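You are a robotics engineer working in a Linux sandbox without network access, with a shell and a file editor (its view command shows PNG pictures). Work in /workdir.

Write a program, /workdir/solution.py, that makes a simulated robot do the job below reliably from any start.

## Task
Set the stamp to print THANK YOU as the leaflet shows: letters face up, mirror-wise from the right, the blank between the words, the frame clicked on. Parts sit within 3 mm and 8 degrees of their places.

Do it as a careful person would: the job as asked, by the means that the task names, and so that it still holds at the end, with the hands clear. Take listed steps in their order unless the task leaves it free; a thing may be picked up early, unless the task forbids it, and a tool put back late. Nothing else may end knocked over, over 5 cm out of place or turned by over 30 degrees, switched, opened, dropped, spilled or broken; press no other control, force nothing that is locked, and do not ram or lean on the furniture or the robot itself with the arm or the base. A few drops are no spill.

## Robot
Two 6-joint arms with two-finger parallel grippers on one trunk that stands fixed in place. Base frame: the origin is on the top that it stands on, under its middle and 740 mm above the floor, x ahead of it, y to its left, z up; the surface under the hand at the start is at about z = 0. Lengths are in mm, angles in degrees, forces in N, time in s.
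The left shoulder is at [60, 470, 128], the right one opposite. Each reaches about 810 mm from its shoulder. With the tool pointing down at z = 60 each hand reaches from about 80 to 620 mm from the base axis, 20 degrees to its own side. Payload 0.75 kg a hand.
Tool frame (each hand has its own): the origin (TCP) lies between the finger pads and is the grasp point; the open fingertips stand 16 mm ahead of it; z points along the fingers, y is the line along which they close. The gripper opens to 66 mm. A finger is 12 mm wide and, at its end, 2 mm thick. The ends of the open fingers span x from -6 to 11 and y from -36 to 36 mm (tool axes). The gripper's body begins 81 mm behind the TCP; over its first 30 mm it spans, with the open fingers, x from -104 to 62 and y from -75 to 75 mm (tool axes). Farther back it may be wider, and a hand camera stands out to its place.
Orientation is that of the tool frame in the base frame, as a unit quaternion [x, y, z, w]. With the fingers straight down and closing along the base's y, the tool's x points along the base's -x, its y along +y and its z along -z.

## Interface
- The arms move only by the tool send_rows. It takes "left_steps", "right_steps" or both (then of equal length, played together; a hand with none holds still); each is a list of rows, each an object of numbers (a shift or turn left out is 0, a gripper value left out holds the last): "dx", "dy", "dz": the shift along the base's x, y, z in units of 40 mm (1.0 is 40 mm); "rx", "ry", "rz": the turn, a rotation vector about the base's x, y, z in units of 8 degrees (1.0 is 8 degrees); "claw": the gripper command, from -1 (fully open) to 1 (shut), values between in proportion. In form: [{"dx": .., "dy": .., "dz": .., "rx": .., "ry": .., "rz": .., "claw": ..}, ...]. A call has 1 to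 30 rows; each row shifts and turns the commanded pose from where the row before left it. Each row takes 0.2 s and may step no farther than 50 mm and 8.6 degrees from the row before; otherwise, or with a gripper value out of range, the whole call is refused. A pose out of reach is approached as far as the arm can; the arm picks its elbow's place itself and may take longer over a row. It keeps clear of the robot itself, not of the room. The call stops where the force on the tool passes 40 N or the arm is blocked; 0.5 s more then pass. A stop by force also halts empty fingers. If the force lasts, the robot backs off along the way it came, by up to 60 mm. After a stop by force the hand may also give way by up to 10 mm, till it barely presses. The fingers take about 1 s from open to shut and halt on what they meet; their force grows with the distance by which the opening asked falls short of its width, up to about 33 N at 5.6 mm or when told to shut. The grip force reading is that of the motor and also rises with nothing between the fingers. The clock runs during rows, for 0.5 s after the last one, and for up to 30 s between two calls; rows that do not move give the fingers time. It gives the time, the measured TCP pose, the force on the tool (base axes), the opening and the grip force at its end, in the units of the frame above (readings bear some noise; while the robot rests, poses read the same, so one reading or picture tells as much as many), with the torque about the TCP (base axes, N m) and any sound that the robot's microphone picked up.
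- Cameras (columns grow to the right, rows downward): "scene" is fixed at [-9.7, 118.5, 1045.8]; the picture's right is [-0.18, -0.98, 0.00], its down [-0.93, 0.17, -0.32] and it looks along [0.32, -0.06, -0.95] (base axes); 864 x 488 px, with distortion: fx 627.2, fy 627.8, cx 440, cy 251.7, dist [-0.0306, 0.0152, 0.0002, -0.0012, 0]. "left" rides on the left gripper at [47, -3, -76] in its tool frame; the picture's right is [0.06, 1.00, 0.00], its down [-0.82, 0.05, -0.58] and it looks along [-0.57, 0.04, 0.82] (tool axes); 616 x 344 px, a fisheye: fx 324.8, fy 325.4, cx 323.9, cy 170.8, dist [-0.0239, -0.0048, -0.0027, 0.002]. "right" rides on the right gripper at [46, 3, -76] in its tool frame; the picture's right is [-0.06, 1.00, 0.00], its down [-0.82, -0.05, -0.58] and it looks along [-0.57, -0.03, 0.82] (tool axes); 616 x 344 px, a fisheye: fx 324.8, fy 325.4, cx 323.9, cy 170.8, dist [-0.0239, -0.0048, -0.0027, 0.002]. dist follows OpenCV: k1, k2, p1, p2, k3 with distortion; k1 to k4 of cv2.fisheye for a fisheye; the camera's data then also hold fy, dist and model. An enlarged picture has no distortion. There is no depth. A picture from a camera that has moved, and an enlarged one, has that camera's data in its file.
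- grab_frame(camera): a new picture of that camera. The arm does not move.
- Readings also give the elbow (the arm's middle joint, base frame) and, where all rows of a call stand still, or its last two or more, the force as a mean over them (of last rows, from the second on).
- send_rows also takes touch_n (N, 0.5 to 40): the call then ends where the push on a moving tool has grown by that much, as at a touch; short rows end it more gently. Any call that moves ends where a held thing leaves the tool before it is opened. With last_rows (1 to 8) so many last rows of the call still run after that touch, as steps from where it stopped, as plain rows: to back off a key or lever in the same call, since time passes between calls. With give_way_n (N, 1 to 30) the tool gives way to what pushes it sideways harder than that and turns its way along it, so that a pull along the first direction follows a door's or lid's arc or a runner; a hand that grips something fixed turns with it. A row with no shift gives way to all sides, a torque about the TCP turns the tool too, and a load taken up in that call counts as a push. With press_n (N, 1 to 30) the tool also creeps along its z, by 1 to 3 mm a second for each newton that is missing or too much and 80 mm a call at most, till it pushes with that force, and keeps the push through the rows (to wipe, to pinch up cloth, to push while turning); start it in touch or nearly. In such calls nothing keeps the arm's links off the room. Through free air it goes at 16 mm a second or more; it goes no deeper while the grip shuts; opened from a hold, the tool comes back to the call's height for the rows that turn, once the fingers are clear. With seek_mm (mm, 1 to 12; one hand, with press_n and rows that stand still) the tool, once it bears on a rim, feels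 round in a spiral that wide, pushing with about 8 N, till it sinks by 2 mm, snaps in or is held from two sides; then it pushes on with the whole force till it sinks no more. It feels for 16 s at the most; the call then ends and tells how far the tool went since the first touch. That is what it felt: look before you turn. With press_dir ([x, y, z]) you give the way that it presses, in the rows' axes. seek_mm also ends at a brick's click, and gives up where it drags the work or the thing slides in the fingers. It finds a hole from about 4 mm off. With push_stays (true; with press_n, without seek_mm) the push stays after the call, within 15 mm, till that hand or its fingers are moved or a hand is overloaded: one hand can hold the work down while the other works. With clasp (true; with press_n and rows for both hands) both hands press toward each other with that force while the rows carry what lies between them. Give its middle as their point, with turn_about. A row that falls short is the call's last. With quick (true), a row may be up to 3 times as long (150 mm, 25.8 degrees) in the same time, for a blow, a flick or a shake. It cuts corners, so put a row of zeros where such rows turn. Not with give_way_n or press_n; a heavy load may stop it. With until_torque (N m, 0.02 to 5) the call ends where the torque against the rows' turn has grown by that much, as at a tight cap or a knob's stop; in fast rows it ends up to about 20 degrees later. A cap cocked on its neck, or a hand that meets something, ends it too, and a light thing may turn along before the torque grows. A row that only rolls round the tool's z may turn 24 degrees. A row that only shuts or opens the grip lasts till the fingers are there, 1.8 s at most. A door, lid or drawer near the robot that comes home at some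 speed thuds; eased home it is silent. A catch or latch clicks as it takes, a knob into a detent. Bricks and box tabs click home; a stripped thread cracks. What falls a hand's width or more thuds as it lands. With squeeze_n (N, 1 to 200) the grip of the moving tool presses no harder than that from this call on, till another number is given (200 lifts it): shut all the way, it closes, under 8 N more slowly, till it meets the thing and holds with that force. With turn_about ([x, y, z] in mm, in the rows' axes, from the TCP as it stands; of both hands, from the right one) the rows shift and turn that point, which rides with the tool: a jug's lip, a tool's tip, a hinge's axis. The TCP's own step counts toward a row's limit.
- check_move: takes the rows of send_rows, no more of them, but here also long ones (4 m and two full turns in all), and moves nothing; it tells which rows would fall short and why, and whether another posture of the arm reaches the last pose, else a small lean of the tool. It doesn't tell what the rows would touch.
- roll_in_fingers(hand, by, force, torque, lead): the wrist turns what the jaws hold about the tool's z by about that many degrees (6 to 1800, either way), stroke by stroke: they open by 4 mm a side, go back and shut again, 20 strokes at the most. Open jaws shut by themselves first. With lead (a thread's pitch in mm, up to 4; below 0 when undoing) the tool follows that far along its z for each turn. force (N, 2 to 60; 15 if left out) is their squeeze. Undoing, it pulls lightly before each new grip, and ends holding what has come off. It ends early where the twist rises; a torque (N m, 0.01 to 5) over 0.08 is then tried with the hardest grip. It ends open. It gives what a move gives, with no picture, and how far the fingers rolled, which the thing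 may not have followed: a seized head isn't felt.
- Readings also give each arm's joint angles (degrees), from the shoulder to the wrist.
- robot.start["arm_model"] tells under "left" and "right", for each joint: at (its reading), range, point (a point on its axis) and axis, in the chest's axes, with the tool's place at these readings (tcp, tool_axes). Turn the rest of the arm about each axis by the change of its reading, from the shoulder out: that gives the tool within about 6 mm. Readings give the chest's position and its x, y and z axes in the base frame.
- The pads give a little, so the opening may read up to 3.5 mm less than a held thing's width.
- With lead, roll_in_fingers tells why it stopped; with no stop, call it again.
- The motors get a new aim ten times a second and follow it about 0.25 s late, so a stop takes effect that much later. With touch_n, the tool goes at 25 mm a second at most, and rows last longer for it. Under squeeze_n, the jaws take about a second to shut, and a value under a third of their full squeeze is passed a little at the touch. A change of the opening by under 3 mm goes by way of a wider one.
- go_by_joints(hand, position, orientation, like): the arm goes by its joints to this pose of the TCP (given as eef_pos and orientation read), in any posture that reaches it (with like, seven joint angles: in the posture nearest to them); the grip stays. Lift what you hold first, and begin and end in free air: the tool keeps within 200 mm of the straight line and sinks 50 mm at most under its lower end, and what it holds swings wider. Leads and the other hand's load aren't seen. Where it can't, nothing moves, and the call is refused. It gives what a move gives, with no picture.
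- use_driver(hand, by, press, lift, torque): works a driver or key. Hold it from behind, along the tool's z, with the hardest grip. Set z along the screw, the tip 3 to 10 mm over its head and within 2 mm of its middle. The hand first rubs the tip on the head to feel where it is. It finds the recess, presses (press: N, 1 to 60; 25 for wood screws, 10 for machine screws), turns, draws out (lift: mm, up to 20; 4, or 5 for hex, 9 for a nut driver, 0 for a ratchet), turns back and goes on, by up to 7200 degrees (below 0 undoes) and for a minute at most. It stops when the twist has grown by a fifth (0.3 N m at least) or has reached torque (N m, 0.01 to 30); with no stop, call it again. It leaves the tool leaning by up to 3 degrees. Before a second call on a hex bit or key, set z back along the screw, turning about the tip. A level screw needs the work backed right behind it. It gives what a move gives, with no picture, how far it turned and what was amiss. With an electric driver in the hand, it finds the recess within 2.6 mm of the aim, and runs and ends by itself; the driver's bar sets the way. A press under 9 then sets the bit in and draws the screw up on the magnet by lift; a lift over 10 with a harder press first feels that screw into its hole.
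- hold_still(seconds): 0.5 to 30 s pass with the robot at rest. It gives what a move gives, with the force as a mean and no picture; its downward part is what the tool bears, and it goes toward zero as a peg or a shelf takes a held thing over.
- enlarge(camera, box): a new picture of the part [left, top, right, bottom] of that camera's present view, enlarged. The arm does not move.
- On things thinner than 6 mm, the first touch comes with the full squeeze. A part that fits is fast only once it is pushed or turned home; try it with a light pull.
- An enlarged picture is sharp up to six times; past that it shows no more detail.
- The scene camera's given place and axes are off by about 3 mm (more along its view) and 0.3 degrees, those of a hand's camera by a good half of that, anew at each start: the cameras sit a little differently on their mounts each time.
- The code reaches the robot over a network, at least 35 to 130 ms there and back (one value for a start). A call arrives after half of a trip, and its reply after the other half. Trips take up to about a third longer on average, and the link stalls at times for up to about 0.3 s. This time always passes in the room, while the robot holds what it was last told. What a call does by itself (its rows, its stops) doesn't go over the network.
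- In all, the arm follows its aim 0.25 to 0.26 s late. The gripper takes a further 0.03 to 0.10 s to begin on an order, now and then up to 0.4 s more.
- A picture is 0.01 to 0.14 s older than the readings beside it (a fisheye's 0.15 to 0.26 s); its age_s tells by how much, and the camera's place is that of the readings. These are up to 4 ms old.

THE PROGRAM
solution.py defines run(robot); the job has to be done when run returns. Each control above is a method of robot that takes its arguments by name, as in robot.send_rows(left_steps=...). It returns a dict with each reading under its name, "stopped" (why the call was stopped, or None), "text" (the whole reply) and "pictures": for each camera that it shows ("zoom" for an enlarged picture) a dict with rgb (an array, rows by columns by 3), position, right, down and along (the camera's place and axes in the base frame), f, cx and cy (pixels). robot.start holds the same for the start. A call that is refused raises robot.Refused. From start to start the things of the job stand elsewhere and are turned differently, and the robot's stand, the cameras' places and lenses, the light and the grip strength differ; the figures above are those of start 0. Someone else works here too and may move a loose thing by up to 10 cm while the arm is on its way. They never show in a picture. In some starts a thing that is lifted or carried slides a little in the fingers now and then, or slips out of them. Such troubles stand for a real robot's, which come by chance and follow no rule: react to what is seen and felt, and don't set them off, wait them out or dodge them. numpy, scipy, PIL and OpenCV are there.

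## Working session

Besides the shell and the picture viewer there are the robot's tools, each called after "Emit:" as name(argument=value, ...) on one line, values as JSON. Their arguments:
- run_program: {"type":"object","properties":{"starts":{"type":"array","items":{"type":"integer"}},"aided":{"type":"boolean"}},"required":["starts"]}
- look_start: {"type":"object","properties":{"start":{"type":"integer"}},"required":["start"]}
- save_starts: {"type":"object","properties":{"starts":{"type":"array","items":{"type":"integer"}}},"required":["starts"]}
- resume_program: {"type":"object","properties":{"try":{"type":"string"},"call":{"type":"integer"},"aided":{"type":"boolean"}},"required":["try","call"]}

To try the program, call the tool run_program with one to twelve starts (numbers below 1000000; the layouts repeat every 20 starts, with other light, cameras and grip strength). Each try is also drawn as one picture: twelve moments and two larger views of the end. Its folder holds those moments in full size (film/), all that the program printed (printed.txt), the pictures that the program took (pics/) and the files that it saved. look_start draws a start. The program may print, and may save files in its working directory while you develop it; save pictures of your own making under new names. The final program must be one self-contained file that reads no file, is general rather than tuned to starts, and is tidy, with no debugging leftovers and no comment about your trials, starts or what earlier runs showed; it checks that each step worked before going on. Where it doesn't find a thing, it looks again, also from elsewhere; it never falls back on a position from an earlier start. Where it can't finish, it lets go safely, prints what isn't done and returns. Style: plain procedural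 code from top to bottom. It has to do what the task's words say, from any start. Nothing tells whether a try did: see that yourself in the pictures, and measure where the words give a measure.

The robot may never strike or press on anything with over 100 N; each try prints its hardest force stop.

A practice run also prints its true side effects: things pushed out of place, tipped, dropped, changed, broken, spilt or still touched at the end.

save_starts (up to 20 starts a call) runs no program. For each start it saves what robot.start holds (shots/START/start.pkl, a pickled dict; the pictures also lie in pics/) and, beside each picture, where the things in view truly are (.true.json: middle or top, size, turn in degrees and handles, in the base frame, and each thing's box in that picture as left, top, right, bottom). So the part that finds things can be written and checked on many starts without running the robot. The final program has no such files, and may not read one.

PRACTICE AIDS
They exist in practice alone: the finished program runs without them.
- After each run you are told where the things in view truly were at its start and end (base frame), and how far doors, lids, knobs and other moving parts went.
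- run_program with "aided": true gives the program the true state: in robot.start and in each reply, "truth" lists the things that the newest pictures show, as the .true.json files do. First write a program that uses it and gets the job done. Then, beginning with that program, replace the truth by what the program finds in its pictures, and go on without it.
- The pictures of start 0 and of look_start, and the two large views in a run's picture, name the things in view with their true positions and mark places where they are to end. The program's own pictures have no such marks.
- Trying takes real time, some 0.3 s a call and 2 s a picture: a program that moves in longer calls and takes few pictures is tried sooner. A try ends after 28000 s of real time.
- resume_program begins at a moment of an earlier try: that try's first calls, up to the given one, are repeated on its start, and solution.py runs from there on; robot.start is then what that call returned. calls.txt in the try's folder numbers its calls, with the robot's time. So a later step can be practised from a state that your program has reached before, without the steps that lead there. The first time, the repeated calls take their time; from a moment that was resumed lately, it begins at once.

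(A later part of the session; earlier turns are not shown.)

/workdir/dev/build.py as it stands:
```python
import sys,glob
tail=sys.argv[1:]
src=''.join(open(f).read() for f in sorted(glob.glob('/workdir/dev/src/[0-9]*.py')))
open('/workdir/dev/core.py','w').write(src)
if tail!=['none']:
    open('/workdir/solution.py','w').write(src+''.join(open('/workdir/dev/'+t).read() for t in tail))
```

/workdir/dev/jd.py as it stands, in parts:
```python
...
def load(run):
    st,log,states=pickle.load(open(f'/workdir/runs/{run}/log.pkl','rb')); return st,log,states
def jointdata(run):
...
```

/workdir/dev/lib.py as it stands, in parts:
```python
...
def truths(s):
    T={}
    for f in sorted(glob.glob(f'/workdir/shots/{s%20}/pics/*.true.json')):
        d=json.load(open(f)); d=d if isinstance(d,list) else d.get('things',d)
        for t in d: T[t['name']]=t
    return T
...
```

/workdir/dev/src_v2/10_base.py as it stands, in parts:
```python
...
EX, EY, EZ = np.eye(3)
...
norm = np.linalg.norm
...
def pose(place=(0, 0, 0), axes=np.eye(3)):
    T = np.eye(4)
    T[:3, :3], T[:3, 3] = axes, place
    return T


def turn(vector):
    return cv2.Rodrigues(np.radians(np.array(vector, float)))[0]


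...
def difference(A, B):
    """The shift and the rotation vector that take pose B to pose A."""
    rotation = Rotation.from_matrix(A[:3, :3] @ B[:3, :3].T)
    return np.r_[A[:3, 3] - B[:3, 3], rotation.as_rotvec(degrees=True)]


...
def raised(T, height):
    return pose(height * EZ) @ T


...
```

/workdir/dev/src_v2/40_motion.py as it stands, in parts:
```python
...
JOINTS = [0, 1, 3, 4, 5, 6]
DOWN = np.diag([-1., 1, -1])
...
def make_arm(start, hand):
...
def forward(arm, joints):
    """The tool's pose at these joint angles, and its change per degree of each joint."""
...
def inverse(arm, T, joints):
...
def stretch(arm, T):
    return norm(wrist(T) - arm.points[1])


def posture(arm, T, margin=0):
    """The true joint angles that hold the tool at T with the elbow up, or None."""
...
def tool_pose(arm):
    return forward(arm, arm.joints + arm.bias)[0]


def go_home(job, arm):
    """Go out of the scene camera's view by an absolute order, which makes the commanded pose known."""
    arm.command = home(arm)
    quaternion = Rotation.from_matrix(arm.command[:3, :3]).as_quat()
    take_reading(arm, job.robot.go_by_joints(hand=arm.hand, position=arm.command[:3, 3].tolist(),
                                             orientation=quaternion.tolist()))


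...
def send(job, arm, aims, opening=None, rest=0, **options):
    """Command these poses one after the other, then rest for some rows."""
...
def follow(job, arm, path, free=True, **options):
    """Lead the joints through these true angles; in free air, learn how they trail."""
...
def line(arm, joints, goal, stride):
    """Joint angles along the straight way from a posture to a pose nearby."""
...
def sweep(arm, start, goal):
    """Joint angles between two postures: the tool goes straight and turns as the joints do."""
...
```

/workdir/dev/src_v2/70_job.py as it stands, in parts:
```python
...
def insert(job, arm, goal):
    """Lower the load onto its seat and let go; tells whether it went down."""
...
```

View /workdir/v/a.png

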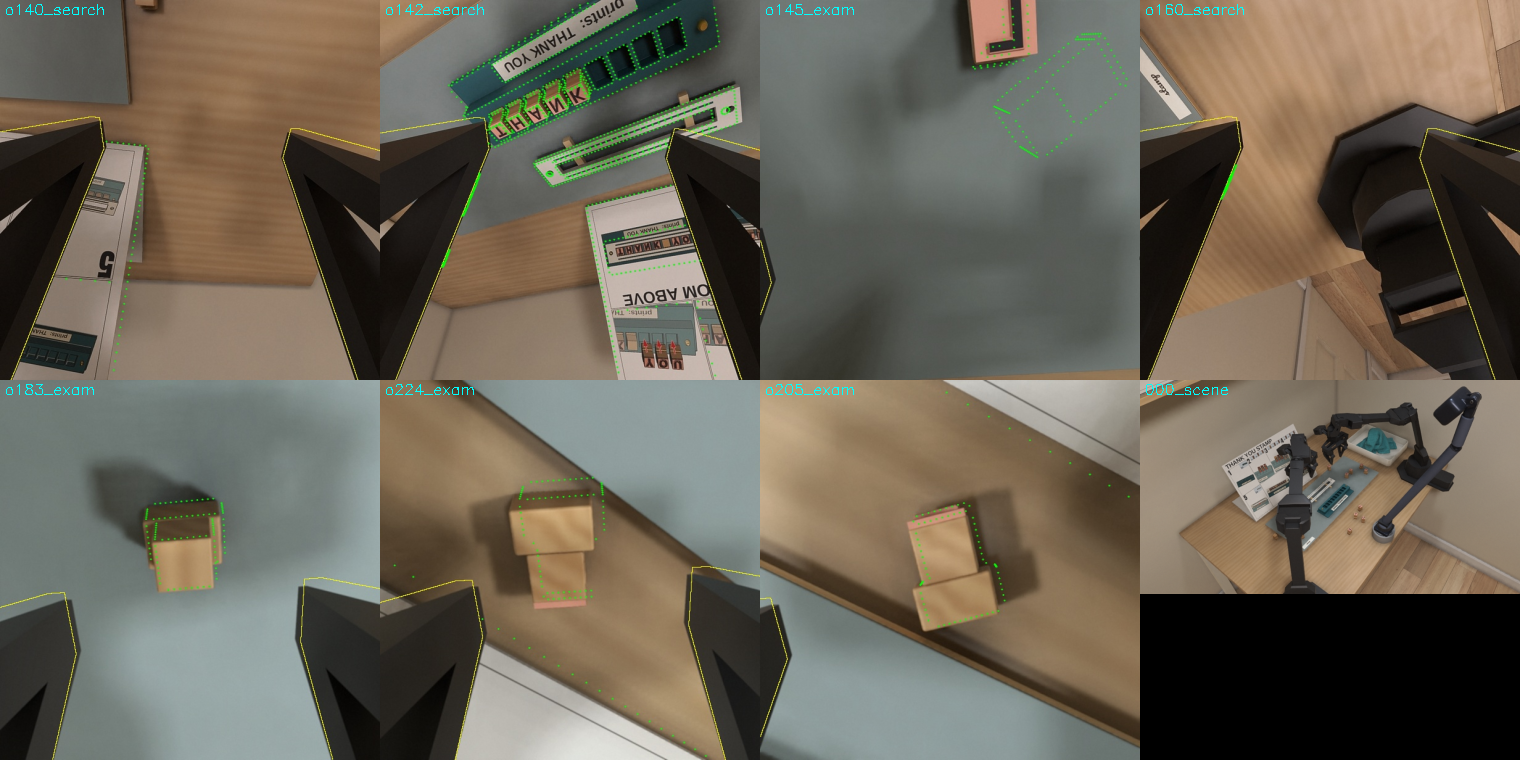

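```bash
cd /workdir && cat > dev/x5.py <<'EOF'


# ======== experiment: repeatability of a one-directional approach
import pickle
np.set_printoptions(precision=2, suppress=True, linewidth=200)
LOG=[]
class Rec:
    def __init__(s, robot): s.robot=robot; s.start=robot.start
    def __getattr__(s, name):
        def call(**kw):
            r=getattr(s.robot,name)(**kw); LOG.append((name,kw,{a:b for a,b in r.items() if a not in('pictures','truth')})); return r
        return call
def lead_path(job,arm,path,way,rest=1):
    send(job,arm,[forward(arm,q+arm.sag+w*arm.slack)[0] for q,w in zip(path,way)],rest=rest)
def approach(job,arm,goal,height,windup,stride):
    start=inverse(arm,raised(goal,height),arm.joints); path=line(arm,start,goal,stride)
    way=np.where(path[-1]-start>-.03,1,-1); pre=start-windup*way
    w0=np.sign(pre-arm.joints)
    fade=np.clip(1-np.arange(1,len(path)+1)/(len(path)-1),0,1)
    lead_path(job,arm,[pre,pre]+[q-windup*way*f for q,f in zip(path,fade)],[w0,w0]+[way]*len(path))
    short=np.clip(path[-1]-arm.joints,-1,1)
    arm.sag=arm.sag+short
    return way,short
def run(robot):
    robot=Rec(robot); rng=np.random.default_rng(0); out=[]
    job=Record(robot=robot,arms=[make_arm(robot.start,h) for h in('left','right')],busy=None,clicked=False)
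    for arm in job.arms: go_home(job,arm)
    tip=pose((3,0,31))
    for arm in job.arms:
        s=arm.side
        for (x,y,yaw,pitch) in ((240,100*s,0,0),(300,-20*s,90,0),(270,-100*s,-60*s,-22),(400,250*s,0,20)):
            G=pose((x,y,100),turn(yaw*EZ)@turn(pitch*EY)@DOWN)
            if posture(arm,raised(G,40)) is None: G=pose((x,y,100),turn(yaw*EZ)@turn(-pitch*EY)@DOWN)
            if posture(arm,raised(G,40)) is None: print('skip',x,y); continue
            for windup,stride,height in ((.4,3.3,16),(.8,3.3,16),(.4,5.5,16)):
                follow(job,arm,sweep(arm,arm.joints,posture(arm,raised(G,40))),free=False,rest=1)
                for k in range(4):
                    goal=pose(np.r_[rng.normal(0,1.5,2),0])@G
                    way,short=approach(job,arm,goal,height,windup,stride)
                    out.append(dict(hand=arm.hand,place=(x,y,yaw,pitch),var=(windup,stride),k=k,way=way,short=short,sag=arm.sag,q=arm.joints,err=difference(tool_pose(arm)@tip,goal@tip),stretch=stretch(arm,goal)))
                for k,d in ((4,9),(5,6)):
                    path=line(arm,arm.joints,raised(tool_pose(arm),-d),stride); goal=forward(arm,path[-1])[0]
                    lead=inverse(arm,arm.command,arm.joints)-arm.joints
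                    send(job,arm,[forward(arm,q+lead)[0] for q in path],rest=1)
                    out.append(dict(hand=arm.hand,place=(x,y,yaw,pitch),var=(windup,stride),k=k,way=way,short=path[-1]-arm.joints,sag=arm.sag,q=arm.joints,err=difference(tool_pose(arm)@tip,goal@tip),stretch=stretch(arm,goal)))
        follow(job,arm,sweep(arm,arm.joints,posture(arm,raised(tool_pose(arm),30))),free=False)
        go_home(job,arm)
    pickle.dump(out,open('exp.pkl','wb')); pickle.dump((dict(robot.start),LOG,[]),open('log.pkl','wb'))
EOF
python dev/build.py x5.py && python - <<'EOF'
import sys; sys.path.insert(0,'/workdir/dev')
from lib import *
np.set_printoptions(precision=0,suppress=True,linewidth=200)
for s in range(20):
    st=pickle.load(open(f'/workdir/shots/{s}/start.pkl','rb')); p=st['pictures']['scene']; T=truths(s)
    h=[t for n,t in T.items() if 'holder' in n][0]
    print(s,np.array(p['position']),np.round(p['along'],2).tolist(),round(p['f']),'holder',h['centre'],h['yaw'],h.get('tilt'))
EOF
```

```text
0 [ -10.  118. 1046.] [0.32, -0.06, -0.95] 627 holder [239.0, -110.0, 25.0] -7.0 0
1 [  89.   52. 1030.] [0.14, -0.03, -0.99] 526 holder [192.0, 35.0, 23.0] 21.0 4
2 [-486.  711.  856.] [0.57, -0.57, -0.59] 645 holder [233.0, -55.0, 25.0] 18.0 0
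3 [-267.  583.  360.] [0.62, -0.74, -0.26] 645 holder [243.0, 44.0, 25.0] 170.0 0
4 [  23.   39. 1037.] [0.21, -0.02, -0.98] 529 holder [282.0, -25.0, 25.0] -90.0 0
5 [ -14. -246. 1000.] [0.29, 0.24, -0.93] 645 holder [221.0, -100.0, 25.0] -11.0 0
6 [-271.  715. 1067.] [0.42, -0.55, -0.73] 645 holder [282.0, -25.0, 25.0] -90.0 0
7 [ -37.  163. 1028.] [0.31, -0.14, -0.94] 551 holder [194.0, -63.0, 23.0] -172.0 4
8 [  67. -321. 1032.] [0.1, 0.32, -0.94] 602 holder [203.0, -56.0, 24.0] -148.0 4
9 [-109.  380. 1354.] [0.32, -0.26, -0.91] 645 holder [282.0, -25.0, 25.0] -90.0 0
10 [  18.  -14. 1034.] [0.2, -0.01, -0.98] 487 holder [282.0, -25.0, 25.0] -90.0 0
11 [  13.  114. 1013.] [0.26, -0.04, -0.96] 576 holder [283.0, -10.0, 25.0] -90.0 0
12 [-202. -160. 1355.] [0.37, 0.14, -0.92] 645 holder [177.0, 2.0, 22.0] 132.0 4
13 [ -74.   30. 1053.] [0.25, 0.0, -0.97] 484 holder [239.0, -98.0, 25.0] -178.0 0
14 [  84.   91. 1006.] [0.25, -0.09, -0.96] 576 holder [282.0, -25.0, 25.0] -90.0 0
15 [-232.    3. 1297.] [0.39, -0.01, -0.92] 645 holder [213.0, 35.0, 24.0] 0.0 5
16 [ 36. 181. 978.] [0.21, -0.28, -0.94] 598 holder [216.0, -32.0, 25.0] -6.0 5
17 [ -88.   44. 1016.] [0.34, -0.1, -0.93] 555 holder [269.0, -118.0, 25.0] -96.0 0
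18 [-218.  388.  796.] [0.54, -0.42, -0.73] 640 holder [217.0, -21.0, 25.0] -123.0 0
19 [-142.   59. 1007.] [0.35, 0.0, -0.94] 536 holder [282.0, -25.0, 25.0] -90.0 0
```

Emit:
run_program(starts=[1,3,6], aided=true)

```text
start 1: the program ran to its end; ended at 321 s after 174 calls; force stops 0; side effects: none; picture: runs/011_start1/film.png
truly, at the start (base frame, mm): letter holder middle [192.0, 35.0, 23.0], turned 21.0 degrees; letter t block middle [159.0, -288.0, 15.0], turned -122.0 degrees; letter h block middle [299.0, 152.0, 24.0], turned -168.0 degrees; letter a block middle [149.0, -73.0, 15.0], turned 24.0 degrees; letter n block middle [374.0, 156.0, 24.0], turned 142.0 degrees; letter k block middle [429.0, -238.0, 24.0], turned 175.0 degrees; blank spacer block middle [228.0, 226.0, 22.0], turned 43.0 degrees; letter y block middle [281.0, -117.0, 24.0], turned 171.0 degrees; letter o block middle [234.0, -185.0, 24.0], turned -62.0 degrees; letter u block middle [417.0, 241.0, 24.0], turned -129.0 degrees; retaining frame middle [385.0, -25.0, 20.0], turned -90.0 degrees; stamp project board middle [340.0, -25.0, 9.0], turned -90.0 degrees; letter s block middle [275.0, 235.0, 24.0], turned -99.0 degrees; letter l block middle [340.0, -235.0, 24.0], turned 94.0 degrees; letter e block middle [275.0, -285.0, 24.0], turned -84.0 degrees; stamp leaflet middle [601.0, 71.0, 133.0], turned -92.0 degrees
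truly, at the end (base frame, mm): letter holder middle [192.0, 35.0, 23.0], turned 21.0 degrees; letter t block middle [159.0, -288.0, 15.0], turned -122.0 degrees; letter h block middle [299.0, 152.0, 24.0], turned -168.0 degrees; letter a block middle [149.0, -73.0, 15.0], turned 24.0 degrees; letter n block middle [374.0, 156.0, 24.0], turned 142.0 degrees; letter k block middle [429.0, -238.0, 24.0], turned 175.0 degrees; blank spacer block middle [228.0, 226.0, 22.0], turned 43.0 degrees; letter y block middle [281.0, -117.0, 24.0], turned 171.0 degrees; letter o block middle [234.0, -185.0, 24.0], turned -62.0 degrees; letter u block middle [417.0, 241.0, 24.0], turned -129.0 degrees; retaining frame middle [385.0, -25.0, 20.0], turned -90.0 degrees; teal t-shirt middle [359.0, -528.0, 36.0], its own corners (two of the hem, then the upper outer ends) [[355.0, -449.0, 5.0], [363.0, -521.0, 5.0], [261.0, -577.0, 5.0], [436.0, -473.0, 5.0]], the middle of its top edge [336.0, -612.0, 9.0], 20% lying open; shirt basket middle [350.0, -525.0, 25.0], turned -180.0 degrees; letter e block middle [275.0, -285.0, 24.0], turned -84.0 degrees; letter s block middle [275.0, 235.0, 24.0], turned -99.0 degrees; letter l block middle [340.0, -235.0, 24.0], turned 94.0 degrees

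start 3: the program ran to its end; ended at 312 s after 174 calls; force stops 0; side effects: none; picture: runs/011_start3/film.png
truly, at the start (base frame, mm): letter holder middle [243.0, 44.0, 25.0], turned 170.0 degrees; letter t block middle [383.0, -297.0, 24.0], turned -45.0 degrees; letter h block middle [192.0, -54.0, 7.0], turned 52.0 degrees; letter a block middle [379.0, -227.0, 24.0], turned -177.0 degrees; letter n block middle [412.0, 94.0, 24.0], turned 43.0 degrees; letter k block middle [453.0, -3.0, 24.0], turned -52.0 degrees; blank spacer block middle [376.0, 239.0, 22.0], turned -118.0 degrees; letter y block middle [168.0, 170.0, 15.0], turned -128.0 degrees; letter o block middle [183.0, -218.0, 10.0], turned -93.0 degrees; letter u block middle [228.0, -136.0, 24.0], turned -125.0 degrees; retaining frame middle [389.0, -36.0, 20.0], turned -90.0 degrees; letter l block middle [345.0, -247.0, 24.0], turned 94.0 degrees; stamp project board middle [344.0, -37.0, 9.0], turned -90.0 degrees; letter e block middle [281.0, -297.0, 24.0], turned -84.0 degrees; letter s block middle [277.0, 223.0, 24.0], turned -99.0 degrees; stamp leaflet middle [587.0, -19.0, 133.0], turned -92.0 degrees
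truly, at the end (base frame, mm): letter holder middle [243.0, 44.0, 25.0], turned 170.0 degrees; letter t block middle [383.0, -297.0, 24.0], turned -45.0 degrees; letter h block middle [192.0, -54.0, 7.0], turned 52.0 degrees; letter a block middle [379.0, -227.0, 24.0], turned -177.0 degrees; letter n block middle [412.0, 94.0, 24.0], turned 43.0 degrees; letter k block middle [453.0, -3.0, 24.0], turned -52.0 degrees; blank spacer block middle [376.0, 239.0, 22.0], turned -118.0 degrees; letter y block middle [168.0, 170.0, 15.0], turned -128.0 degrees; letter o block middle [183.0, -218.0, 10.0], turned -93.0 degrees; letter u block middle [228.0, -136.0, 24.0], turned -125.0 degrees; retaining frame middle [389.0, -36.0, 20.0], turned -90.0 degrees; teal t-shirt middle [360.0, -528.0, 36.0], its own corners (two of the hem, then the upper outer ends) [[355.0, -449.0, 5.0], [363.0, -521.0, 5.0], [261.0, -577.0, 5.0], [436.0, -473.0, 5.0]], the middle of its top edge [336.0, -612.0, 9.0], 20% lying open; shirt basket middle [350.0, -525.0, 25.0], turned -180.0 degrees; letter e block middle [281.0, -297.0, 24.0], turned -84.0 degrees; letter l block middle [345.0, -247.0, 24.0], turned 94.0 degrees; letter s block middle [277.0, 223.0, 24.0], turned -99.0 degrees

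start 6: the program ran to its end; ended at 315 s after 174 calls; force stops 0; side effects: none; picture: runs/011_start6/film.png
truly, at the start (base frame, mm): letter holder middle [282.0, -25.0, 25.0], turned -90.0 degrees; letter t block middle [161.0, -58.0, 15.0], turned -11.0 degrees; letter h block middle [123.0, 84.0, 15.0], turned 177.0 degrees; letter a block middle [452.0, -189.0, 24.0], turned -117.0 degrees; letter n block middle [450.0, 97.0, 24.0], turned -163.0 degrees; letter k block middle [339.0, -196.0, 24.0], turned 110.0 degrees; blank spacer block middle [370.0, 306.0, 13.0], turned -90.0 degrees; letter y block middle [151.0, -5.0, 15.0], turned -156.0 degrees; letter o block middle [317.0, -305.0, 24.0], turned -29.0 degrees; letter u block middle [111.0, -9.0, 15.0], turned -147.0 degrees; retaining frame middle [385.0, -25.0, 20.0], turned -90.0 degrees; stamp project board middle [340.0, -25.0, 9.0], turned -90.0 degrees; letter l block middle [340.0, -235.0, 24.0], turned 94.0 degrees; letter s block middle [275.0, 235.0, 24.0], turned -99.0 degrees; letter e block middle [275.0, -285.0, 24.0], turned -84.0 degrees; stamp leaflet middle [590.0, 82.0, 133.0], turned -93.0 degrees
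truly, at the end (base frame, mm): letter holder middle [282.0, -25.0, 25.0], turned -90.0 degrees; letter t block middle [161.0, -58.0, 15.0], turned -11.0 degrees; letter h block middle [123.0, 84.0, 15.0], turned 177.0 degrees; letter a block middle [452.0, -189.0, 24.0], turned -117.0 degrees; letter n block middle [450.0, 97.0, 24.0], turned -163.0 degrees; letter k block middle [339.0, -196.0, 24.0], turned 110.0 degrees; blank spacer block middle [370.0, 306.0, 13.0], turned -90.0 degrees; letter y block middle [151.0, -5.0, 15.0], turned -156.0 degrees; letter o block middle [317.0, -305.0, 24.0], turned -29.0 degrees; letter u block middle [111.0, -9.0, 15.0], turned -147.0 degrees; retaining frame middle [385.0, -25.0, 20.0], turned -90.0 degrees; teal t-shirt middle [360.0, -528.0, 36.0], its own corners (two of the hem, then the upper outer ends) [[355.0, -449.0, 5.0], [363.0, -521.0, 5.0], [261.0, -577.0, 5.0], [436.0, -473.0, 5.0]], the middle of its top edge [336.0, -612.0, 9.0], 20% lying open; shirt basket middle [350.0, -525.0, 25.0], turned -180.0 degrees; letter e block middle [275.0, -285.0, 24.0], turned -84.0 degrees; letter s block middle [275.0, 235.0, 24.0], turned -99.0 degrees; letter l block middle [340.0, -235.0, 24.0], turned 94.0 degrees
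```

```bash
cd /workdir && cat > dev/g1.py <<'EOF'
from lib import *
np.set_printoptions(precision=2,suppress=True,linewidth=200)
D=[dict(d,s=s) for s in (1,3,6) for d in pickle.load(open(f'/workdir/runs/011_start{s}/exp.pkl','rb'))]
for var in sorted({d['var'] for d in D}):
    for k in range(6):
        E=np.array([d['err'] for d in D if d['var']==var and d['k']==k]); S=np.array([d['short'] for d in D if d['var']==var and d['k']==k])
        r=norm(E[:,:2],axis=1)
        print(var,k,'xy med %.2f p90 %.2f max %.2f'%(np.median(r),np.percentile(r,90),r.max()),'z',E[:,2].mean().round(2),E[:,2].std().round(2),'joints mean',S.mean(0),'sd',S.std(0))
for s in (1,):
  for d in D:
    if d['s']==s and d['hand']=='left' and d['var']==(.4,3.3): print(d['place'],d['k'],d['way'],'short',d['short'],'err',d['err'][:3],'sag',d['sag'],round(d['stretch']))
EOF
cd dev && python g1.py
```

```text
(0.4, 3.3) 0 xy med 1.35 p90 3.39 max 4.49 z -1.14 2.52 joints mean [ 0.03 -0.04 -0.1  -0.01  0.1  -0.02] sd [0.13 0.33 0.48 0.15 0.32 0.24]
(0.4, 3.3) 1 xy med 0.93 p90 1.34 max 2.69 z 0.72 1.41 joints mean [ 0.02  0.05  0.05 -0.03 -0.03  0.01] sd [0.09 0.28 0.37 0.13 0.34 0.18]
(0.4, 3.3) 2 xy med 0.67 p90 1.20 max 2.03 z -0.38 1.45 joints mean [ 0.02  0.02 -0.1  -0.02  0.08  0.04] sd [0.1  0.21 0.34 0.14 0.31 0.2 ]
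(0.4, 3.3) 3 xy med 0.82 p90 1.58 max 1.90 z -0.01 1.34 joints mean [-0.02 -0.03  0.04  0.05  0.   -0.04] sd [0.1  0.17 0.23 0.15 0.2  0.21]
(0.4, 3.3) 4 xy med 0.68 p90 1.07 max 1.86 z 0.24 1.0 joints mean [-0.04 -0.02  0.06  0.01 -0.02 -0.  ] sd [0.04 0.1  0.22 0.05 0.14 0.08]
(0.4, 3.3) 5 xy med 0.48 p90 1.09 max 1.55 z -0.2 0.83 joints mean [-0.01  0.04 -0.1   0.01  0.03 -0.01] sd [0.03 0.09 0.21 0.05 0.11 0.07]
(0.4, 5.5) 0 xy med 1.11 p90 1.99 max 2.52 z 0.52 1.24 joints mean [-0.04  0.09 -0.06  0.04  0.04 -0.01] sd [0.11 0.21 0.43 0.12 0.38 0.21]
(0.4, 5.5) 1 xy med 0.92 p90 1.42 max 2.91 z 0.02 0.78 joints mean [ 0.02 -0.01  0.   -0.02 -0.02 -0.01] sd [0.1  0.25 0.44 0.12 0.35 0.16]
(0.4, 5.5) 2 xy med 0.98 p90 1.44 max 1.88 z -0.3 1.54 joints mean [-0.   -0.07  0.07  0.02 -0.05 -0.03] sd [0.1  0.22 0.38 0.11 0.33 0.23]
(0.4, 5.5) 3 xy med 0.95 p90 1.90 max 2.18 z 0.21 1.53 joints mean [-0.01  0.1  -0.13  0.01  0.12  0.02] sd [0.1  0.17 0.33 0.14 0.3  0.2 ]
(0.4, 5.5) 4 xy med 0.57 p90 1.04 max 1.23 z 0.09 0.99 joints mean [-0.03  0.01 -0.01 -0.01 -0.01 -0.01] sd [0.03 0.12 0.25 0.04 0.16 0.07]
(0.4, 5.5) 5 xy med 0.46 p90 0.77 max 1.35 z -0.18 0.65 joints mean [-0.01 -0.05  0.04 -0.    0.02  0.  ] sd [0.01 0.11 0.16 0.02 0.11 0.06]
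(0.8, 3.3) 0 xy med 1.11 p90 1.85 max 2.04 z -0.08 1.18 joints mean [-0.02  0.03 -0.08  0.01 -0.01  0.06] sd [0.11 0.22 0.37 0.14 0.29 0.28]
(0.8, 3.3) 1 xy med 0.83 p90 1.59 max 1.84 z 0.93 0.82 joints mean [ 0.01  0.05  0.11  0.03 -0.08  0.03] sd [0.09 0.2  0.33 0.17 0.29 0.19]
(0.8, 3.3) 2 xy med 0.72 p90 1.23 max 1.49 z -0.45 0.88 joints mean [ 0.01 -0.11  0.12 -0.03 -0.07 -0.03] sd [0.11 0.18 0.24 0.18 0.23 0.16]
(0.8, 3.3) 3 xy med 1.04 p90 1.64 max 2.40 z -0.34 1.1 joints mean [-0.01  0.   -0.08 -0.01  0.03 -0.  ] sd [0.1  0.2  0.29 0.13 0.28 0.2 ]
(0.8, 3.3) 4 xy med 0.58 p90 0.94 max 2.13 z 0.31 1.21 joints mean [-0.03  0.02  0.04  0.   -0.05 -0.02] sd [0.02 0.11 0.2  0.04 0.12 0.07]
(0.8, 3.3) 5 xy med 0.43 p90 0.90 max 1.20 z 0.05 0.65 joints mean [-0.02 -0.    0.01 -0.    0.01 -0.02] sd [0.03 0.09 0.18 0.03 0.11 0.05]
(240, 100, 0, 0) 0 [ 1  1  1  1 -1  1] short [ 0.    0.16 -0.41  0.03  0.6   0.17] err [ 0.21 -0.05 -0.91] sag [ 0.   -0.84 -0.91  0.03  0.45  0.17] 446
(240, 100, 0, 0) 1 [ 1  1  1  1 -1  1] short [-0.08  0.05  0.1  -0.05 -0.29 -0.15] err [-0.91  0.09  0.91] sag [-0.08 -0.79 -0.81 -0.02  0.16  0.03] 446
(240, 100, 0, 0) 2 [ 1  1  1  1 -1  1] short [ 0.01  0.05 -0.04  0.14  0.   -0.15] err [0.47 0.37 0.19] sag [-0.07 -0.74 -0.84  0.13  0.16 -0.12] 445
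(240, 100, 0, 0) 3 [ 1  1  1  1 -1  1] short [-0.07 -0.12  0.18 -0.04 -0.12  0.05] err [-0.39 -0.7   0.  ] sag [-0.14 -0.86 -0.66  0.08  0.05 -0.07] 445
(240, 100, 0, 0) 4 [ 1  1  1  1 -1  1] short [-0.02 -0.05  0.05 -0.01  0.03 -0.  ] err [ 0.   -0.42 -0.1 ] sag [-0.14 -0.86 -0.66  0.08  0.05 -0.07] 443
(240, 100, 0, 0) 5 [ 1  1  1  1 -1  1] short [-0.03  0.13 -0.22 -0.01  0.15 -0.  ] err [-0.49  0.37 -0.1 ] sag [-0.14 -0.86 -0.66  0.08  0.05 -0.07] 441
(300, -20, 90, 0) 0 [ 1  1  1  1 -1  1] short [-0.02 -0.83  0.04 -0.17  0.02  0.21] err [-1.13  0.19 -7.73] sag [-0.15 -1.46 -0.96  0.02  0.15 -0.12] 572
(300, -20, 90, 0) 1 [ 1  1  1  1 -1  1] short [ 0.08  0.38  0.19  0.03 -0.11  0.11] err [ 1.14 -0.23  4.62] sag [-0.06 -1.08 -0.78  0.05  0.04 -0.01] 573
(300, -20, 90, 0) 2 [ 1  1  1  1 -1  1] short [ 0.04 -0.23  0.5  -0.18 -0.37 -0.01] err [-0.12 -0.53  0.5 ] sag [-0.02 -1.31 -0.27 -0.12 -0.33 -0.01] 571
(300, -20, 90, 0) 3 [ 1  1  1  1 -1  1] short [-0.19 -0.08 -0.21  0.11 -0.   -0.2 ] err [-1.7   0.28 -1.92] sag [-0.21 -1.39 -0.48 -0.02 -0.33 -0.21] 571
(300, -20, 90, 0) 4 [ 1  1  1  1 -1  1] short [-0.01  0.06  0.1   0.03 -0.06  0.  ] err [ 0.14 -0.24  1.1 ] sag [-0.21 -1.39 -0.48 -0.02 -0.33 -0.21] 568
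(300, -20, 90, 0) 5 [ 1  1  1  1 -1  1] short [-0.04 -0.04 -0.01 -0.02  0.02  0.  ] err [-0.41 -0.19 -0.4 ] sag [-0.21 -1.39 -0.48 -0.02 -0.33 -0.21] 567
(270, -100, -60, -22) 0 [ 1  1  1 -1 -1  1] short [ 0.07  0.44 -0.59 -0.1   0.1   0.41] err [-0.23  1.85  0.89] sag [-0.01 -0.84 -1.41 -0.06  0.39  0.24] 555
(270, -100, -60, -22) 1 [ 1  1  1 -1 -1  1] short [-0.02 -0.1   0.19  0.1  -0.1  -0.45] err [ 0.29 -0.28  0.1 ] sag [-0.03 -0.94 -1.22  0.04  0.29 -0.21] 558
(270, -100, -60, -22) 2 [ 1  1  1 -1 -1  1] short [-0.02 -0.55 -0.05 -0.12  0.19  0.06] err [-0.62 -0.1  -5.97] sag [-0.05 -1.49 -1.27 -0.08  0.47 -0.15] 555
(270, -100, -60, -22) 3 [ 1  1  1 -1 -1  1] short [ 0.06  0.48 -0.04  0.21  0.05 -0.1 ] err [1.41 0.   4.98] sag [ 0.01 -1.01 -1.31  0.12  0.52 -0.25] 555
(270, -100, -60, -22) 4 [ 1  1  1 -1 -1  1] short [-0.08  0.07 -0.02  0.   -0.02  0.05] err [-0.8  -0.22  0.61] sag [ 0.01 -1.01 -1.31  0.12  0.52 -0.25] 553
(270, -100, -60, -22) 5 [ 1  1  1 -1 -1  1] short [-0.01  0.08 -0.21  0.04 -0.   -0.1 ] err [-0.21  0.87 -0.52] sag [ 0.01 -1.01 -1.31  0.12  0.52 -0.25] 551
(400, 250, 0, 20) 0 [ 1  1  1  1 -1 -1] short [-0.06  0.2  -0.13  0.08  0.24 -0.09] err [ 0.25 -0.3   0.53] sag [-0.14 -0.86 -1.1   0.21  0.47 -0.24] 492
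(400, 250, 0, 20) 1 [ 1  1  1  1 -1 -1] short [ 0.04 -0.1   0.38 -0.03 -0.24  0.18] err [ 0.98 -0.34  1.1 ] sag [-0.1  -0.96 -0.72  0.18  0.23 -0.07] 494
(400, 250, 0, 20) 2 [ 1  1  1  1 -1 -1] short [-0.08 -0.04 -0.1   0.14 -0.05  0.04] err [-0.76  0.43 -0.67] sag [-0.18 -1.   -0.82  0.32  0.17 -0.02] 489
(400, 250, 0, 20) 3 [ 1  1  1  1 -1 -1] short [ 0.09  0.09  0.12 -0.03 -0.01 -0.08] err [0.9  0.11 1.06] sag [-0.08 -0.91 -0.7   0.29  0.16 -0.1 ] 489
(400, 250, 0, 20) 4 [ 1  1  1  1 -1 -1] short [-0.   -0.08 -0.09  0.    0.16 -0.14] err [-0.01 -0.   -1.1 ] sag [-0.08 -0.91 -0.7   0.29  0.16 -0.1 ] 487
(400, 250, 0, 20) 5 [ 1  1  1  1 -1 -1] short [-0.04 -0.04  0.06 -0.01  0.05  0.04] err [ 0.23 -0.51 -0.11] sag [-0.08 -0.91 -0.7   0.29  0.16 -0.1 ] 484
```

```bash
cd /workdir/dev && cat > g2.py <<'EOF'
from jd import *
np.set_printoptions(precision=2,suppress=True,linewidth=200)
for s in (1,3,6):
    st,log,_=load(f'011_start{s}'); arms={h:make_arm(st,h) for h in ('left','right')}; R=[]
    for name,kw,r in log:
        if name=='send_rows':
            h='left' if 'left_steps' in kw else 'right'; a=arms[h]
            q=np.array(r[h+'_joint angles'])[JOINTS]; T=pose(r[h+'_eef_pos'],Rotation.from_quat(r[h+'_orientation']).as_matrix())
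            R.append(difference(T,forward(a,q)[0]))
    R=np.array(R); print(s,R.mean(0),R.std(0))
D=jointdata('011_start1')
for d in D[1:26]:
    C=forward(arms[d.hand],d.cs[-1])[0]
    print(d.n,len(d.cs)-1,'dq',(d.q1-d.q0),'c-q',(d.cs[-1]-d.q1),'cart',difference(C,d.T))
print(log[5][2]['text'])
EOF
python g2.py
```

```text
1 [-0.09  0.13 -0.14 -0.01  0.    0.  ] [0.27 0.22 0.31 0.06 0.06 0.06]
3 [ 0.   -0.1  -0.01  0.   -0.   -0.01] [0.31 0.21 0.33 0.06 0.06 0.06]
6 [ 0.12 -0.29  0.03  0.   -0.01 -0.03] [0.29 0.22 0.31 0.07 0.06 0.06]
4 8 dq [-0.31  2.21  5.23  0.19 -7.68 -0.3 ] c-q [ 0.33 -0.19 -0.41  0.13  0.3   0.42] cart [-2.2  -1.98  3.25 -0.34 -0.02  0.16]
5 8 dq [-0.03  0.1  -0.52  0.09  0.88  0.2 ] c-q [ 0.25 -0.14 -0.31  0.08  0.01  0.28] cart [-1.34 -2.02  2.35 -0.43 -0.12  0.08]
6 8 dq [ 0.11 -0.2   0.43 -0.2  -0.38  0.2 ] c-q [ 0.26 -0.09 -0.34  0.23  0.01  0.13] cart [-1.75 -2.38  2.15 -0.47  0.01 -0.03]
7 8 dq [-0.32  0.25 -0.33  0.19  0.16 -0.6 ] c-q [ 0.19 -0.21 -0.16  0.18 -0.1   0.18] cart [-1.37 -1.67  2.15 -0.51 -0.06  0.08]
8 4 dq [ 0.02  0.66  0.89  0.01 -1.59  0.  ] c-q [ 0.17 -0.26 -0.11  0.17 -0.07  0.18] cart [-1.35 -1.31  2.24 -0.47 -0.05  0.1 ]
9 3 dq [ 0.03  0.3   0.82  0.01 -1.19  0.  ] c-q [ 0.14 -0.13 -0.33  0.16  0.08  0.18] cart [-0.83 -1.74  2.33 -0.4  -0.03  0.13]
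10 3 dq [-0.05 -3.12 -6.6   0.08 10.01  0.1 ] c-q [ 0.45 -1.61 -1.02 -0.17 -0.09  0.47] cart [-0.68 -4.8  16.77 -2.38 -1.33  0.01]
11 8 dq [ 0.4   2.33  4.89 -0.1  -7.32  0.5 ] c-q [ 0.3  -0.21 -0.4   0.13  0.    0.21] cart [-1.55 -2.76  3.36 -0.61 -0.15 -0.01]
12 8 dq [ 0.07 -0.24 -0.11 -0.01  0.31 -0.  ] c-q [ 0.2  -0.27 -0.09  0.1  -0.34  0.11] cart [-0.98 -1.99  2.26 -0.68 -0.22 -0.03]
13 8 dq [ 0.12 -0.28  0.52 -0.09 -0.49  0.3 ] c-q [ 0.32 -0.19 -0.11  0.16 -0.25  0.05] cart [-2.07 -2.22  1.75 -0.56 -0.1  -0.19]
14 8 dq [ 0.16  0.5  -0.33 -0.07  0.08  0.  ] c-q [ 0.13 -0.37 -0.16  0.29 -0.12 -0.17] cart [-1.25 -1.72  3.25 -0.7  -0.04 -0.17]
15 4 dq [ 0.06  0.46  0.95 -0.02 -1.39 -0.  ] c-q [ 0.06 -0.21 -0.17  0.3  -0.28 -0.16] cart [-0.6  -2.09  2.14 -0.72 -0.03 -0.09]
16 3 dq [ 0.03  0.52  0.46  0.01 -0.99  0.  ] c-q [ 0.03 -0.3  -0.04  0.29 -0.32 -0.16] cart [-0.58 -1.51  2.13 -0.71 -0.04 -0.06]
17 3 dq [-1.01 -3.65 -6.13  0.4   9.45 -1.1 ] c-q [-0.11 -1.41 -1.26  0.02  0.25 -0.08] cart [ 2.39 -3.22 16.59 -2.18 -1.06  0.06]
18 6 dq [ 0.4   2.19  4.77 -0.1  -7.01  0.3 ] c-q [ 0.28 -0.08 -0.23  0.12 -0.06  0.25] cart [-1.76 -1.99  1.56 -0.39 -0.06  0.03]
19 6 dq [-0.24  0.36 -0.   -0.22  0.19 -0.1 ] c-q [ 0.37 -0.37  0.01  0.18 -0.29  0.46] cart [-2.62 -2.04  2.45 -0.66 -0.13  0.18]
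20 6 dq [ 0.27 -0.75  0.56  0.09 -0.25  0.8 ] c-q [ 0.26 -0.05 -0.11  0.14 -0.32 -0.06] cart [-1.52 -2.17  0.74 -0.5  -0.09 -0.24]
21 6 dq [ 0.13  0.43  0.01 -0.19 -0.26 -0.3 ] c-q [ 0.21  0.02 -0.5   0.3  -0.02 -0.08] cart [-1.22 -3.15  2.14 -0.58  0.03 -0.16]
22 3 dq [ 0.02  0.69  0.68  0.01 -1.31  0.  ] c-q [ 0.18 -0.05 -0.25  0.28 -0.27 -0.08] cart [-1.19 -2.7   1.41 -0.63 -0.01 -0.13]
23 3 dq [ 0.01  0.65  0.61  0.01 -1.31  0.  ] c-q [ 0.17 -0.26 -0.27  0.28  0.01 -0.08] cart [-1.37 -2.02  3.   -0.58  0.   -0.11]
24 14 dq [ -0.43  27.83 -57.1    0.29  29.49  89.5 ] c-q [-0.33 -0.32 -1.41  0.11  0.19  0.17] cart [ 3.98 -1.19 10.31 -1.42 -0.58  0.51]
25 8 dq [-0.01  0.18  8.28 -0.   -8.01 -0.1 ] c-q [ 0.18 -0.81 -0.46  0.12 -0.    0.13] cart [-1.04 -2.36 10.06 -1.2  -0.45 -0.03]
26 8 dq [ 0.19 -1.12 -0.31 -0.2   0.2   0.4 ] c-q [ 0.27 -0.43 -0.28  0.15 -0.11  0.24] cart [-2.13 -2.21  5.49 -0.8  -0.21  0.  ]
27 8 dq [-0.08  0.2   0.42  0.21 -0.08 -0.  ] c-q [ 0.31 -0.66  0.23 -0.02 -0.48  0.24] cart [-2.08 -1.72  4.96 -0.8  -0.41 -0.05]
28 8 dq [ 0.34 -0.08  0.6  -0.28 -0.31  0.3 ] c-q [ 0.12 -0.74  0.02  0.08 -0.48  0.04] cart [-0.4  -1.84  6.86 -1.12 -0.45 -0.05]
time_s: 13.5
left_eef_pos: [238.1, 100.4, 100.0]
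left_orientation: [0.001, 1.0, 0.001, 0.0]
left_wrist_force: [0.9, -0.6, 2.9]
left_torque: [0.06, -0.01, 0.0]
left_gripper_width: 66.0
left_grip_force: 0.1
left_joint angles: [64.3, 13.9, 0.0, 96.7, 0.0, 69.6, 64.2]
left_elbow: [116.0, 352.9, 405.0]
right_eef_pos: [280.2, -488.9, 254.4]
right_orientation: [-0.001, 1.0, 0.001, -0.01]
right_wrist_force: [3.3, 1.1, 1.8]
right_torque: [-0.04, 0.04, -0.08]
right_gripper_width: 66.0
right_grip_force: 0.1
right_joint angles: [-5.0, -25.2, 0.0, 109.6, 0.0, 96.7, -5.1]
right_elbow: [-13.1, -463.9, 425.0]
left joints allow a turn about the tool's z of: [240.0, -110.0]
chest position: [-0.1, 0.2, 128.0]
chest axes: [[1.0, 0.0, 0.0], [0.0, 1.0, 0.0], [0.0, 0.0, 1.0]]
```

```bash
cd /workdir/dev && cat > g3.py <<'EOF'
from jd import *
np.set_printoptions(precision=2,suppress=True,linewidth=200)
rows=[]
for s in (1,3,6):
    run=f'011_start{s}'; st,log,_=load(run); arms={h:make_arm(st,h) for h in ('left','right')}
    D=jointdata(run); E=pickle.load(open(f'/workdir/runs/{run}/exp.pkl','rb'))
    # match by joints
    for e in E:
        d=min((d for d in D if d.hand==e['hand']),key=lambda d:norm(d.q1-e['q'])); a=arms[d.hand]
        C=forward(a,d.cs[-1])[0]; P=forward(a,d.cs[0])[0]
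        R=np.array([[r[k] for k in ('dx','dy','dz','rx','ry','rz')] for r in d.kw[d.hand+'_steps']])
        rows.append(Record(g=(s,e['hand'],e['place']),var=e['var'],k=e['k'],C=C,P=P,res=difference(C,d.T),jq=d.cs[-1]-d.q1,R=R,n=d.n,a=a,d=d,stretch=e['stretch']))
pickle.dump(rows,open('/tmp/rows.pkl','wb'))
for g in sorted({r.g for r in rows}):
    G=[r for r in rows if r.g==g]; m=np.mean([r.res for r in G if r.k<4],0); mj=np.mean([r.jq for r in G if r.k<4],0)
    for r in G: r.dev=r.res-m; r.jdev=r.jq-mj
    print(g,round(G[0].stretch),'mean',mj,'sd cart',np.std([r.res for r in G if r.k<4],0))
X=[r for r in rows if r.k<4]
dev=np.array([r.dev for r in X]); print('sd',dev.std(0)); print(np.corrcoef(np.array([r.jdev for r in X]).T))
for q in (.25,.4,.5,1,2):
    f=np.array([r.C[:3,3]-q*np.round(r.C[:3,3]/q) for r in X]); print('abs',q,[round(np.corrcoef(f[:,i],dev[:,i])[0,1],2) for i in range(3)])
for q in (.01,.02,.025,.05,.1):
    f=np.array([(r.R-q*np.round(r.R/q)).sum(0) for r in X[1:]]); dd=dev[1:]-dev[:-1]; print('row',q,[round(np.corrcoef(f[:,i],dd[:,i])[0,1],2) for i in range(6)])
EOF
python g3.py
```

```text
(1, 'left', (240, 100, 0, 0)) 446 mean [ 0.26 -0.18 -0.23  0.17 -0.1   0.15] sd cart [0.45 0.4  0.72 0.11 0.07 0.13]
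(1, 'left', (270, -100, -60, -22)) 555 mean [ 0.26 -0.35 -0.68 -0.04  0.11  0.14] sd cart [0.46 0.4  1.81 0.12 0.11 0.11]
(1, 'left', (300, -20, 90, 0)) 572 mean [ 0.25 -0.56 -0.27  0.14 -0.12  0.13] sd cart [0.67 0.54 2.11 0.2  0.11 0.07]
(1, 'left', (400, 250, 0, 20)) 492 mean [ 0.25 -0.23 -0.41  0.35  0.12 -0.3 ] sd cart [0.42 0.48 0.6  0.13 0.07 0.11]
(1, 'right', (240, -100, 0, 0)) 445 mean [ 0.31 -0.21 -0.21  0.02 -0.14  0.31] sd cart [0.46 0.39 0.76 0.13 0.14 0.14]
(1, 'right', (270, 100, 60, -22)) 556 mean [ 0.21 -0.17 -0.91  0.03  0.01  0.05] sd cart [0.51 0.75 1.56 0.22 0.09 0.1 ]
(1, 'right', (300, 20, 90, 0)) 574 mean [ 0.25 -0.12 -1.07  0.23  0.32  0.22] sd cart [0.59 0.65 1.13 0.19 0.18 0.14]
(1, 'right', (400, -250, 0, 20)) 493 mean [ 0.32 -0.08 -0.58  0.22  0.02 -0.21] sd cart [0.56 0.61 0.56 0.14 0.14 0.15]
(3, 'left', (240, 100, 0, 0)) 446 mean [ 0.26 -0.28 -0.06  0.05 -0.16  0.21] sd cart [0.45 0.73 0.58 0.11 0.12 0.11]
(3, 'left', (270, -100, -60, -22)) 556 mean [ 0.26 -0.19 -1.03 -0.09  0.34  0.17] sd cart [0.7  0.57 0.56 0.08 0.09 0.11]
(3, 'left', (300, -20, 90, 0)) 573 mean [ 0.24 -0.21 -0.87  0.09  0.36  0.26] sd cart [0.55 0.45 1.13 0.19 0.13 0.16]
(3, 'left', (400, 250, 0, 20)) 492 mean [ 0.36 -0.14 -0.58  0.15  0.36 -0.16] sd cart [0.63 0.52 0.61 0.13 0.14 0.04]
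(3, 'right', (240, -100, 0, 0)) 445 mean [ 0.24 -0.22 -0.13 -0.02 -0.08  0.28] sd cart [0.6  0.51 0.57 0.09 0.13 0.15]
(3, 'right', (270, 100, 60, -22)) 556 mean [ 0.3  -0.27 -0.67 -0.17 -0.03  0.19] sd cart [0.7  0.56 1.3  0.15 0.13 0.1 ]
(3, 'right', (300, 20, 90, 0)) 573 mean [ 0.24 -0.47 -0.42  0.17 -0.02  0.28] sd cart [0.6  0.53 1.57 0.16 0.08 0.14]
(3, 'right', (400, -250, 0, 20)) 493 mean [ 0.41 -0.17 -0.4   0.16  0.13 -0.13] sd cart [0.53 0.57 0.59 0.08 0.15 0.15]
(6, 'left', (240, 100, 0, 0)) 446 mean [ 0.25 -0.2  -0.06  0.12 -0.11  0.22] sd cart [0.46 0.4  0.38 0.11 0.13 0.18]
(6, 'left', (270, -100, -60, -22)) 556 mean [ 0.16 -0.09 -0.94 -0.01  0.16  0.18] sd cart [0.4  0.36 0.4  0.12 0.09 0.14]
(6, 'left', (300, -20, 90, 0)) 573 mean [ 0.24 -0.06 -0.96  0.17  0.36  0.32] sd cart [0.69 0.36 0.87 0.13 0.11 0.12]
(6, 'left', (400, 250, 0, 20)) 493 mean [ 0.34  0.07 -0.77  0.26  0.36 -0.09] sd cart [0.51 0.4  0.6  0.06 0.14 0.14]
(6, 'right', (240, -100, 0, 0)) 445 mean [ 0.38 -0.19 -0.15  0.11 -0.07  0.33] sd cart [0.49 0.5  0.63 0.15 0.11 0.14]
(6, 'right', (270, 100, 60, -22)) 556 mean [ 0.38 -0.23 -0.71 -0.13 -0.03  0.38] sd cart [0.69 0.34 0.56 0.12 0.09 0.11]
(6, 'right', (300, 20, 90, 0)) 573 mean [ 0.29 -0.48 -0.19  0.23 -0.15  0.27] sd cart [0.69 0.47 0.76 0.12 0.15 0.11]
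(6, 'right', (400, -250, 0, 20)) 493 mean [ 0.48 -0.24 -0.32  0.17  0.04 -0.16] sd cart [0.38 0.53 0.57 0.1  0.1  0.11]
sd [0.56 0.51 0.99 0.14 0.12 0.13]
[[ 1.   -0.03  0.01 -0.5   0.01  0.52]
 [-0.03  1.   -0.74  0.15  0.61 -0.01]
 [ 0.01 -0.74  1.   -0.09 -0.88  0.02]
 [-0.5   0.15 -0.09  1.    0.06 -0.37]
 [ 0.01  0.61 -0.88  0.06  1.   -0.02]
 [ 0.52 -0.01  0.02 -0.37 -0.02  1.  ]]
abs 0.25 [np.float64(-0.01), np.float64(0.05), np.float64(0.07)]
abs 0.4 [np.float64(-0.04), np.float64(-0.05), np.float64(0.04)]
abs 0.5 [np.float64(0.04), np.float64(-0.13), np.float64(0.03)]
abs 1 [np.float64(0.02), np.float64(0.08), np.float64(0.04)]
abs 2 [np.float64(0.03), np.float64(0.0), np.float64(0.03)]
row 0.01 [np.float64(-0.07), np.float64(-0.05), np.float64(-0.05), np.float64(-0.05), np.float64(0.0), np.float64(0.04)]
row 0.02 [np.float64(-0.03), np.float64(0.03), np.float64(-0.02), np.float64(0.08), np.float64(0.08), np.float64(0.08)]
row 0.025 [np.float64(-0.1), np.float64(-0.0), np.float64(-0.01), np.float64(-0.02), np.float64(-0.01), np.float64(0.03)]
row 0.05 [np.float64(0.01), np.float64(0.01), np.float64(-0.08), np.float64(-0.02), np.float64(0.03), np.float64(0.1)]
row 0.1 [np.float64(0.0), np.float64(0.01), np.float64(-0.02), np.float64(0.01), np.float64(0.01), np.float64(-0.09)]
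```

```bash
cd /workdir/dev && cat > g4.py <<'EOF'
from jd import *
np.set_printoptions(precision=2,suppress=True,linewidth=200)
rows=pickle.load(open('/tmp/rows.pkl','rb'))
for g in sorted({r.g for r in rows}):
    G=[r for r in rows if r.g==g]; m=np.mean([r.res for r in G if r.k<4],0); mj=np.mean([r.jq for r in G if r.k<4],0)
    for r in G: r.dev=r.res-m; r.jdev=r.jq-mj
X=[r for r in rows if r.k<4]
def period(val,dev,qs,key):
    out=[]
    for q in qs:
        p=0
        for k in {key(r) for r in X}:
            G=[r for r in X if key(r)==k]; v=np.array([val(r) for r in G]); d=np.array([dev(r) for r in G])
            p+=abs(d@np.exp(2j*np.pi*v/q))**2/len(d)*2
        out.append(p/sum(dev(r)**2 for r in X))
    out=np.array(out); i=np.argsort(-out)[:3]; return qs[i],out[i],np.median(out)
for i in range(3): print('xyz',i,period(lambda r:r.C[i,3],lambda r:r.dev[i],np.arange(.5,5,.01),lambda r:r.g))
for i in range(6): print('j',i,period(lambda r:r.d.cs[-1][i],lambda r:r.jdev[i],np.arange(.05,1,.002),lambda r:r.g))
# dependence on the previous deviation, and on the change of the command since the last call
for i in range(6):
    P=[(a,b) for a,b in zip(rows,rows[1:]) if b.k in(1,2,3)]
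    A=np.array([[a.dev[i],difference(b.C,a.C)[i],1] for a,b in P]); y=np.array([b.dev[i] for a,b in P]); c=np.linalg.lstsq(A,y,rcond=None)[0]
    print(i,c,y.std().round(2),(y-A@c).std().round(2))
for k in (4,5):
    P=[(a,b) for a,b in zip(rows,rows[1:]) if b.k==k]
    def rt(b,v):
        o=(b.C[:3,3]-b.a.points[1])*[1,1,0]; o/=norm(o); return [v[:3]@o,v[:3]@np.cross(EZ,o),v[2]]
    d=np.array([rt(b,b.res-a.res) for a,b in P]); print(k,'change radial,tang,z',d.mean(0),d.std(0),' dev',np.std([rt(b,b.dev) for a,b in P],0),'before',np.std([rt(a,a.dev) for a,b in P],0))
    print(np.histogram(d[:,0],np.arange(-2,2.1,.25))[0],np.histogram(d[:,1],np.arange(-2,2.1,.25))[0],np.histogram(d[:,2],np.arange(-2,2.1,.25))[0])
d=np.array([rt(b,b.dev) for b in X]); 
for i in range(3): print(np.histogram(d[:,i],np.arange(-2,2.1,.25))[0])
EOF
python g4.py
```

```text
xyz 0 (array([1.51, 1.52, 1.5 ]), array([0.24, 0.24, 0.24]), np.float64(0.18346581271711387))
xyz 1 (array([1.1 , 1.11, 1.09]), array([0.22, 0.22, 0.22]), np.float64(0.15184818466677585))
xyz 2 (array([0.53, 0.54, 2.21]), array([0.23, 0.22, 0.2 ]), np.float64(0.13795956045303429))
j 0 (array([0.09, 0.06, 0.09]), array([0.22, 0.22, 0.21]), np.float64(0.1686858983972387))
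j 1 (array([0.09, 0.08, 0.07]), array([0.25, 0.24, 0.22]), np.float64(0.16716585254551827))
j 2 (array([0.08, 0.1 , 0.12]), array([0.25, 0.24, 0.24]), np.float64(0.15666094309993003))
j 3 (array([0.07, 0.08, 0.08]), array([0.22, 0.22, 0.22]), np.float64(0.085861530314779))
j 4 (array([0.17, 0.1 , 0.17]), array([0.23, 0.23, 0.23]), np.float64(0.15821177519766233))
j 5 (array([0.08, 0.08, 0.17]), array([0.23, 0.22, 0.22]), np.float64(0.13604570458865925))
0 [ 0.1   0.04 -0.04] 0.54 0.53
1 [-0.1   0.02  0.01] 0.51 0.51
2 [ 0.05  0.03 -0.06] 0.97 0.97
3 [-0.14  0.07  0.  ] 0.13 0.13
4 [-0.04  0.06  0.  ] 0.12 0.12
5 [0.16 0.06 0.  ] 0.13 0.12
4 change radial,tang,z [ 0.09 -0.05 -0.22] [0.56 0.4  1.08]  dev [0.53 0.62 0.69] before [0.55 0.6  0.83]
[ 0  1  1  0  1  8  6 13 17  5 13  4  2  1  0  0] [ 0  0  0  1  4  3 13 19 14 14  2  2  0  0  0  0] [ 0  1  3  5  2 16  3  9  8  3  6  3  3  2  0  2]
5 change radial,tang,z [0.04 0.   0.1 ] [0.56 0.21 0.73]  dev [0.42 0.69 0.68] before [0.53 0.62 0.69]
[ 0  0  0  2  0 11 11 13 13  8  6  4  2  2  0  0] [ 0  0  0  0  0  0  6 35 24  6  0  1  0  0  0  0] [ 0  0  1  2  4  9  6 16  5 13  4  5  1  4  1  0]
[ 0  0  0  6  9 34 37 58 62 43 22 10  3  1  3  0]
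[ 0  1  3  9 18 28 29 50 48 54 21 18  3  6  0  0]
[ 2  8 10 15 15 39 26 41 39 25 27 14  8  5  1  3]
```

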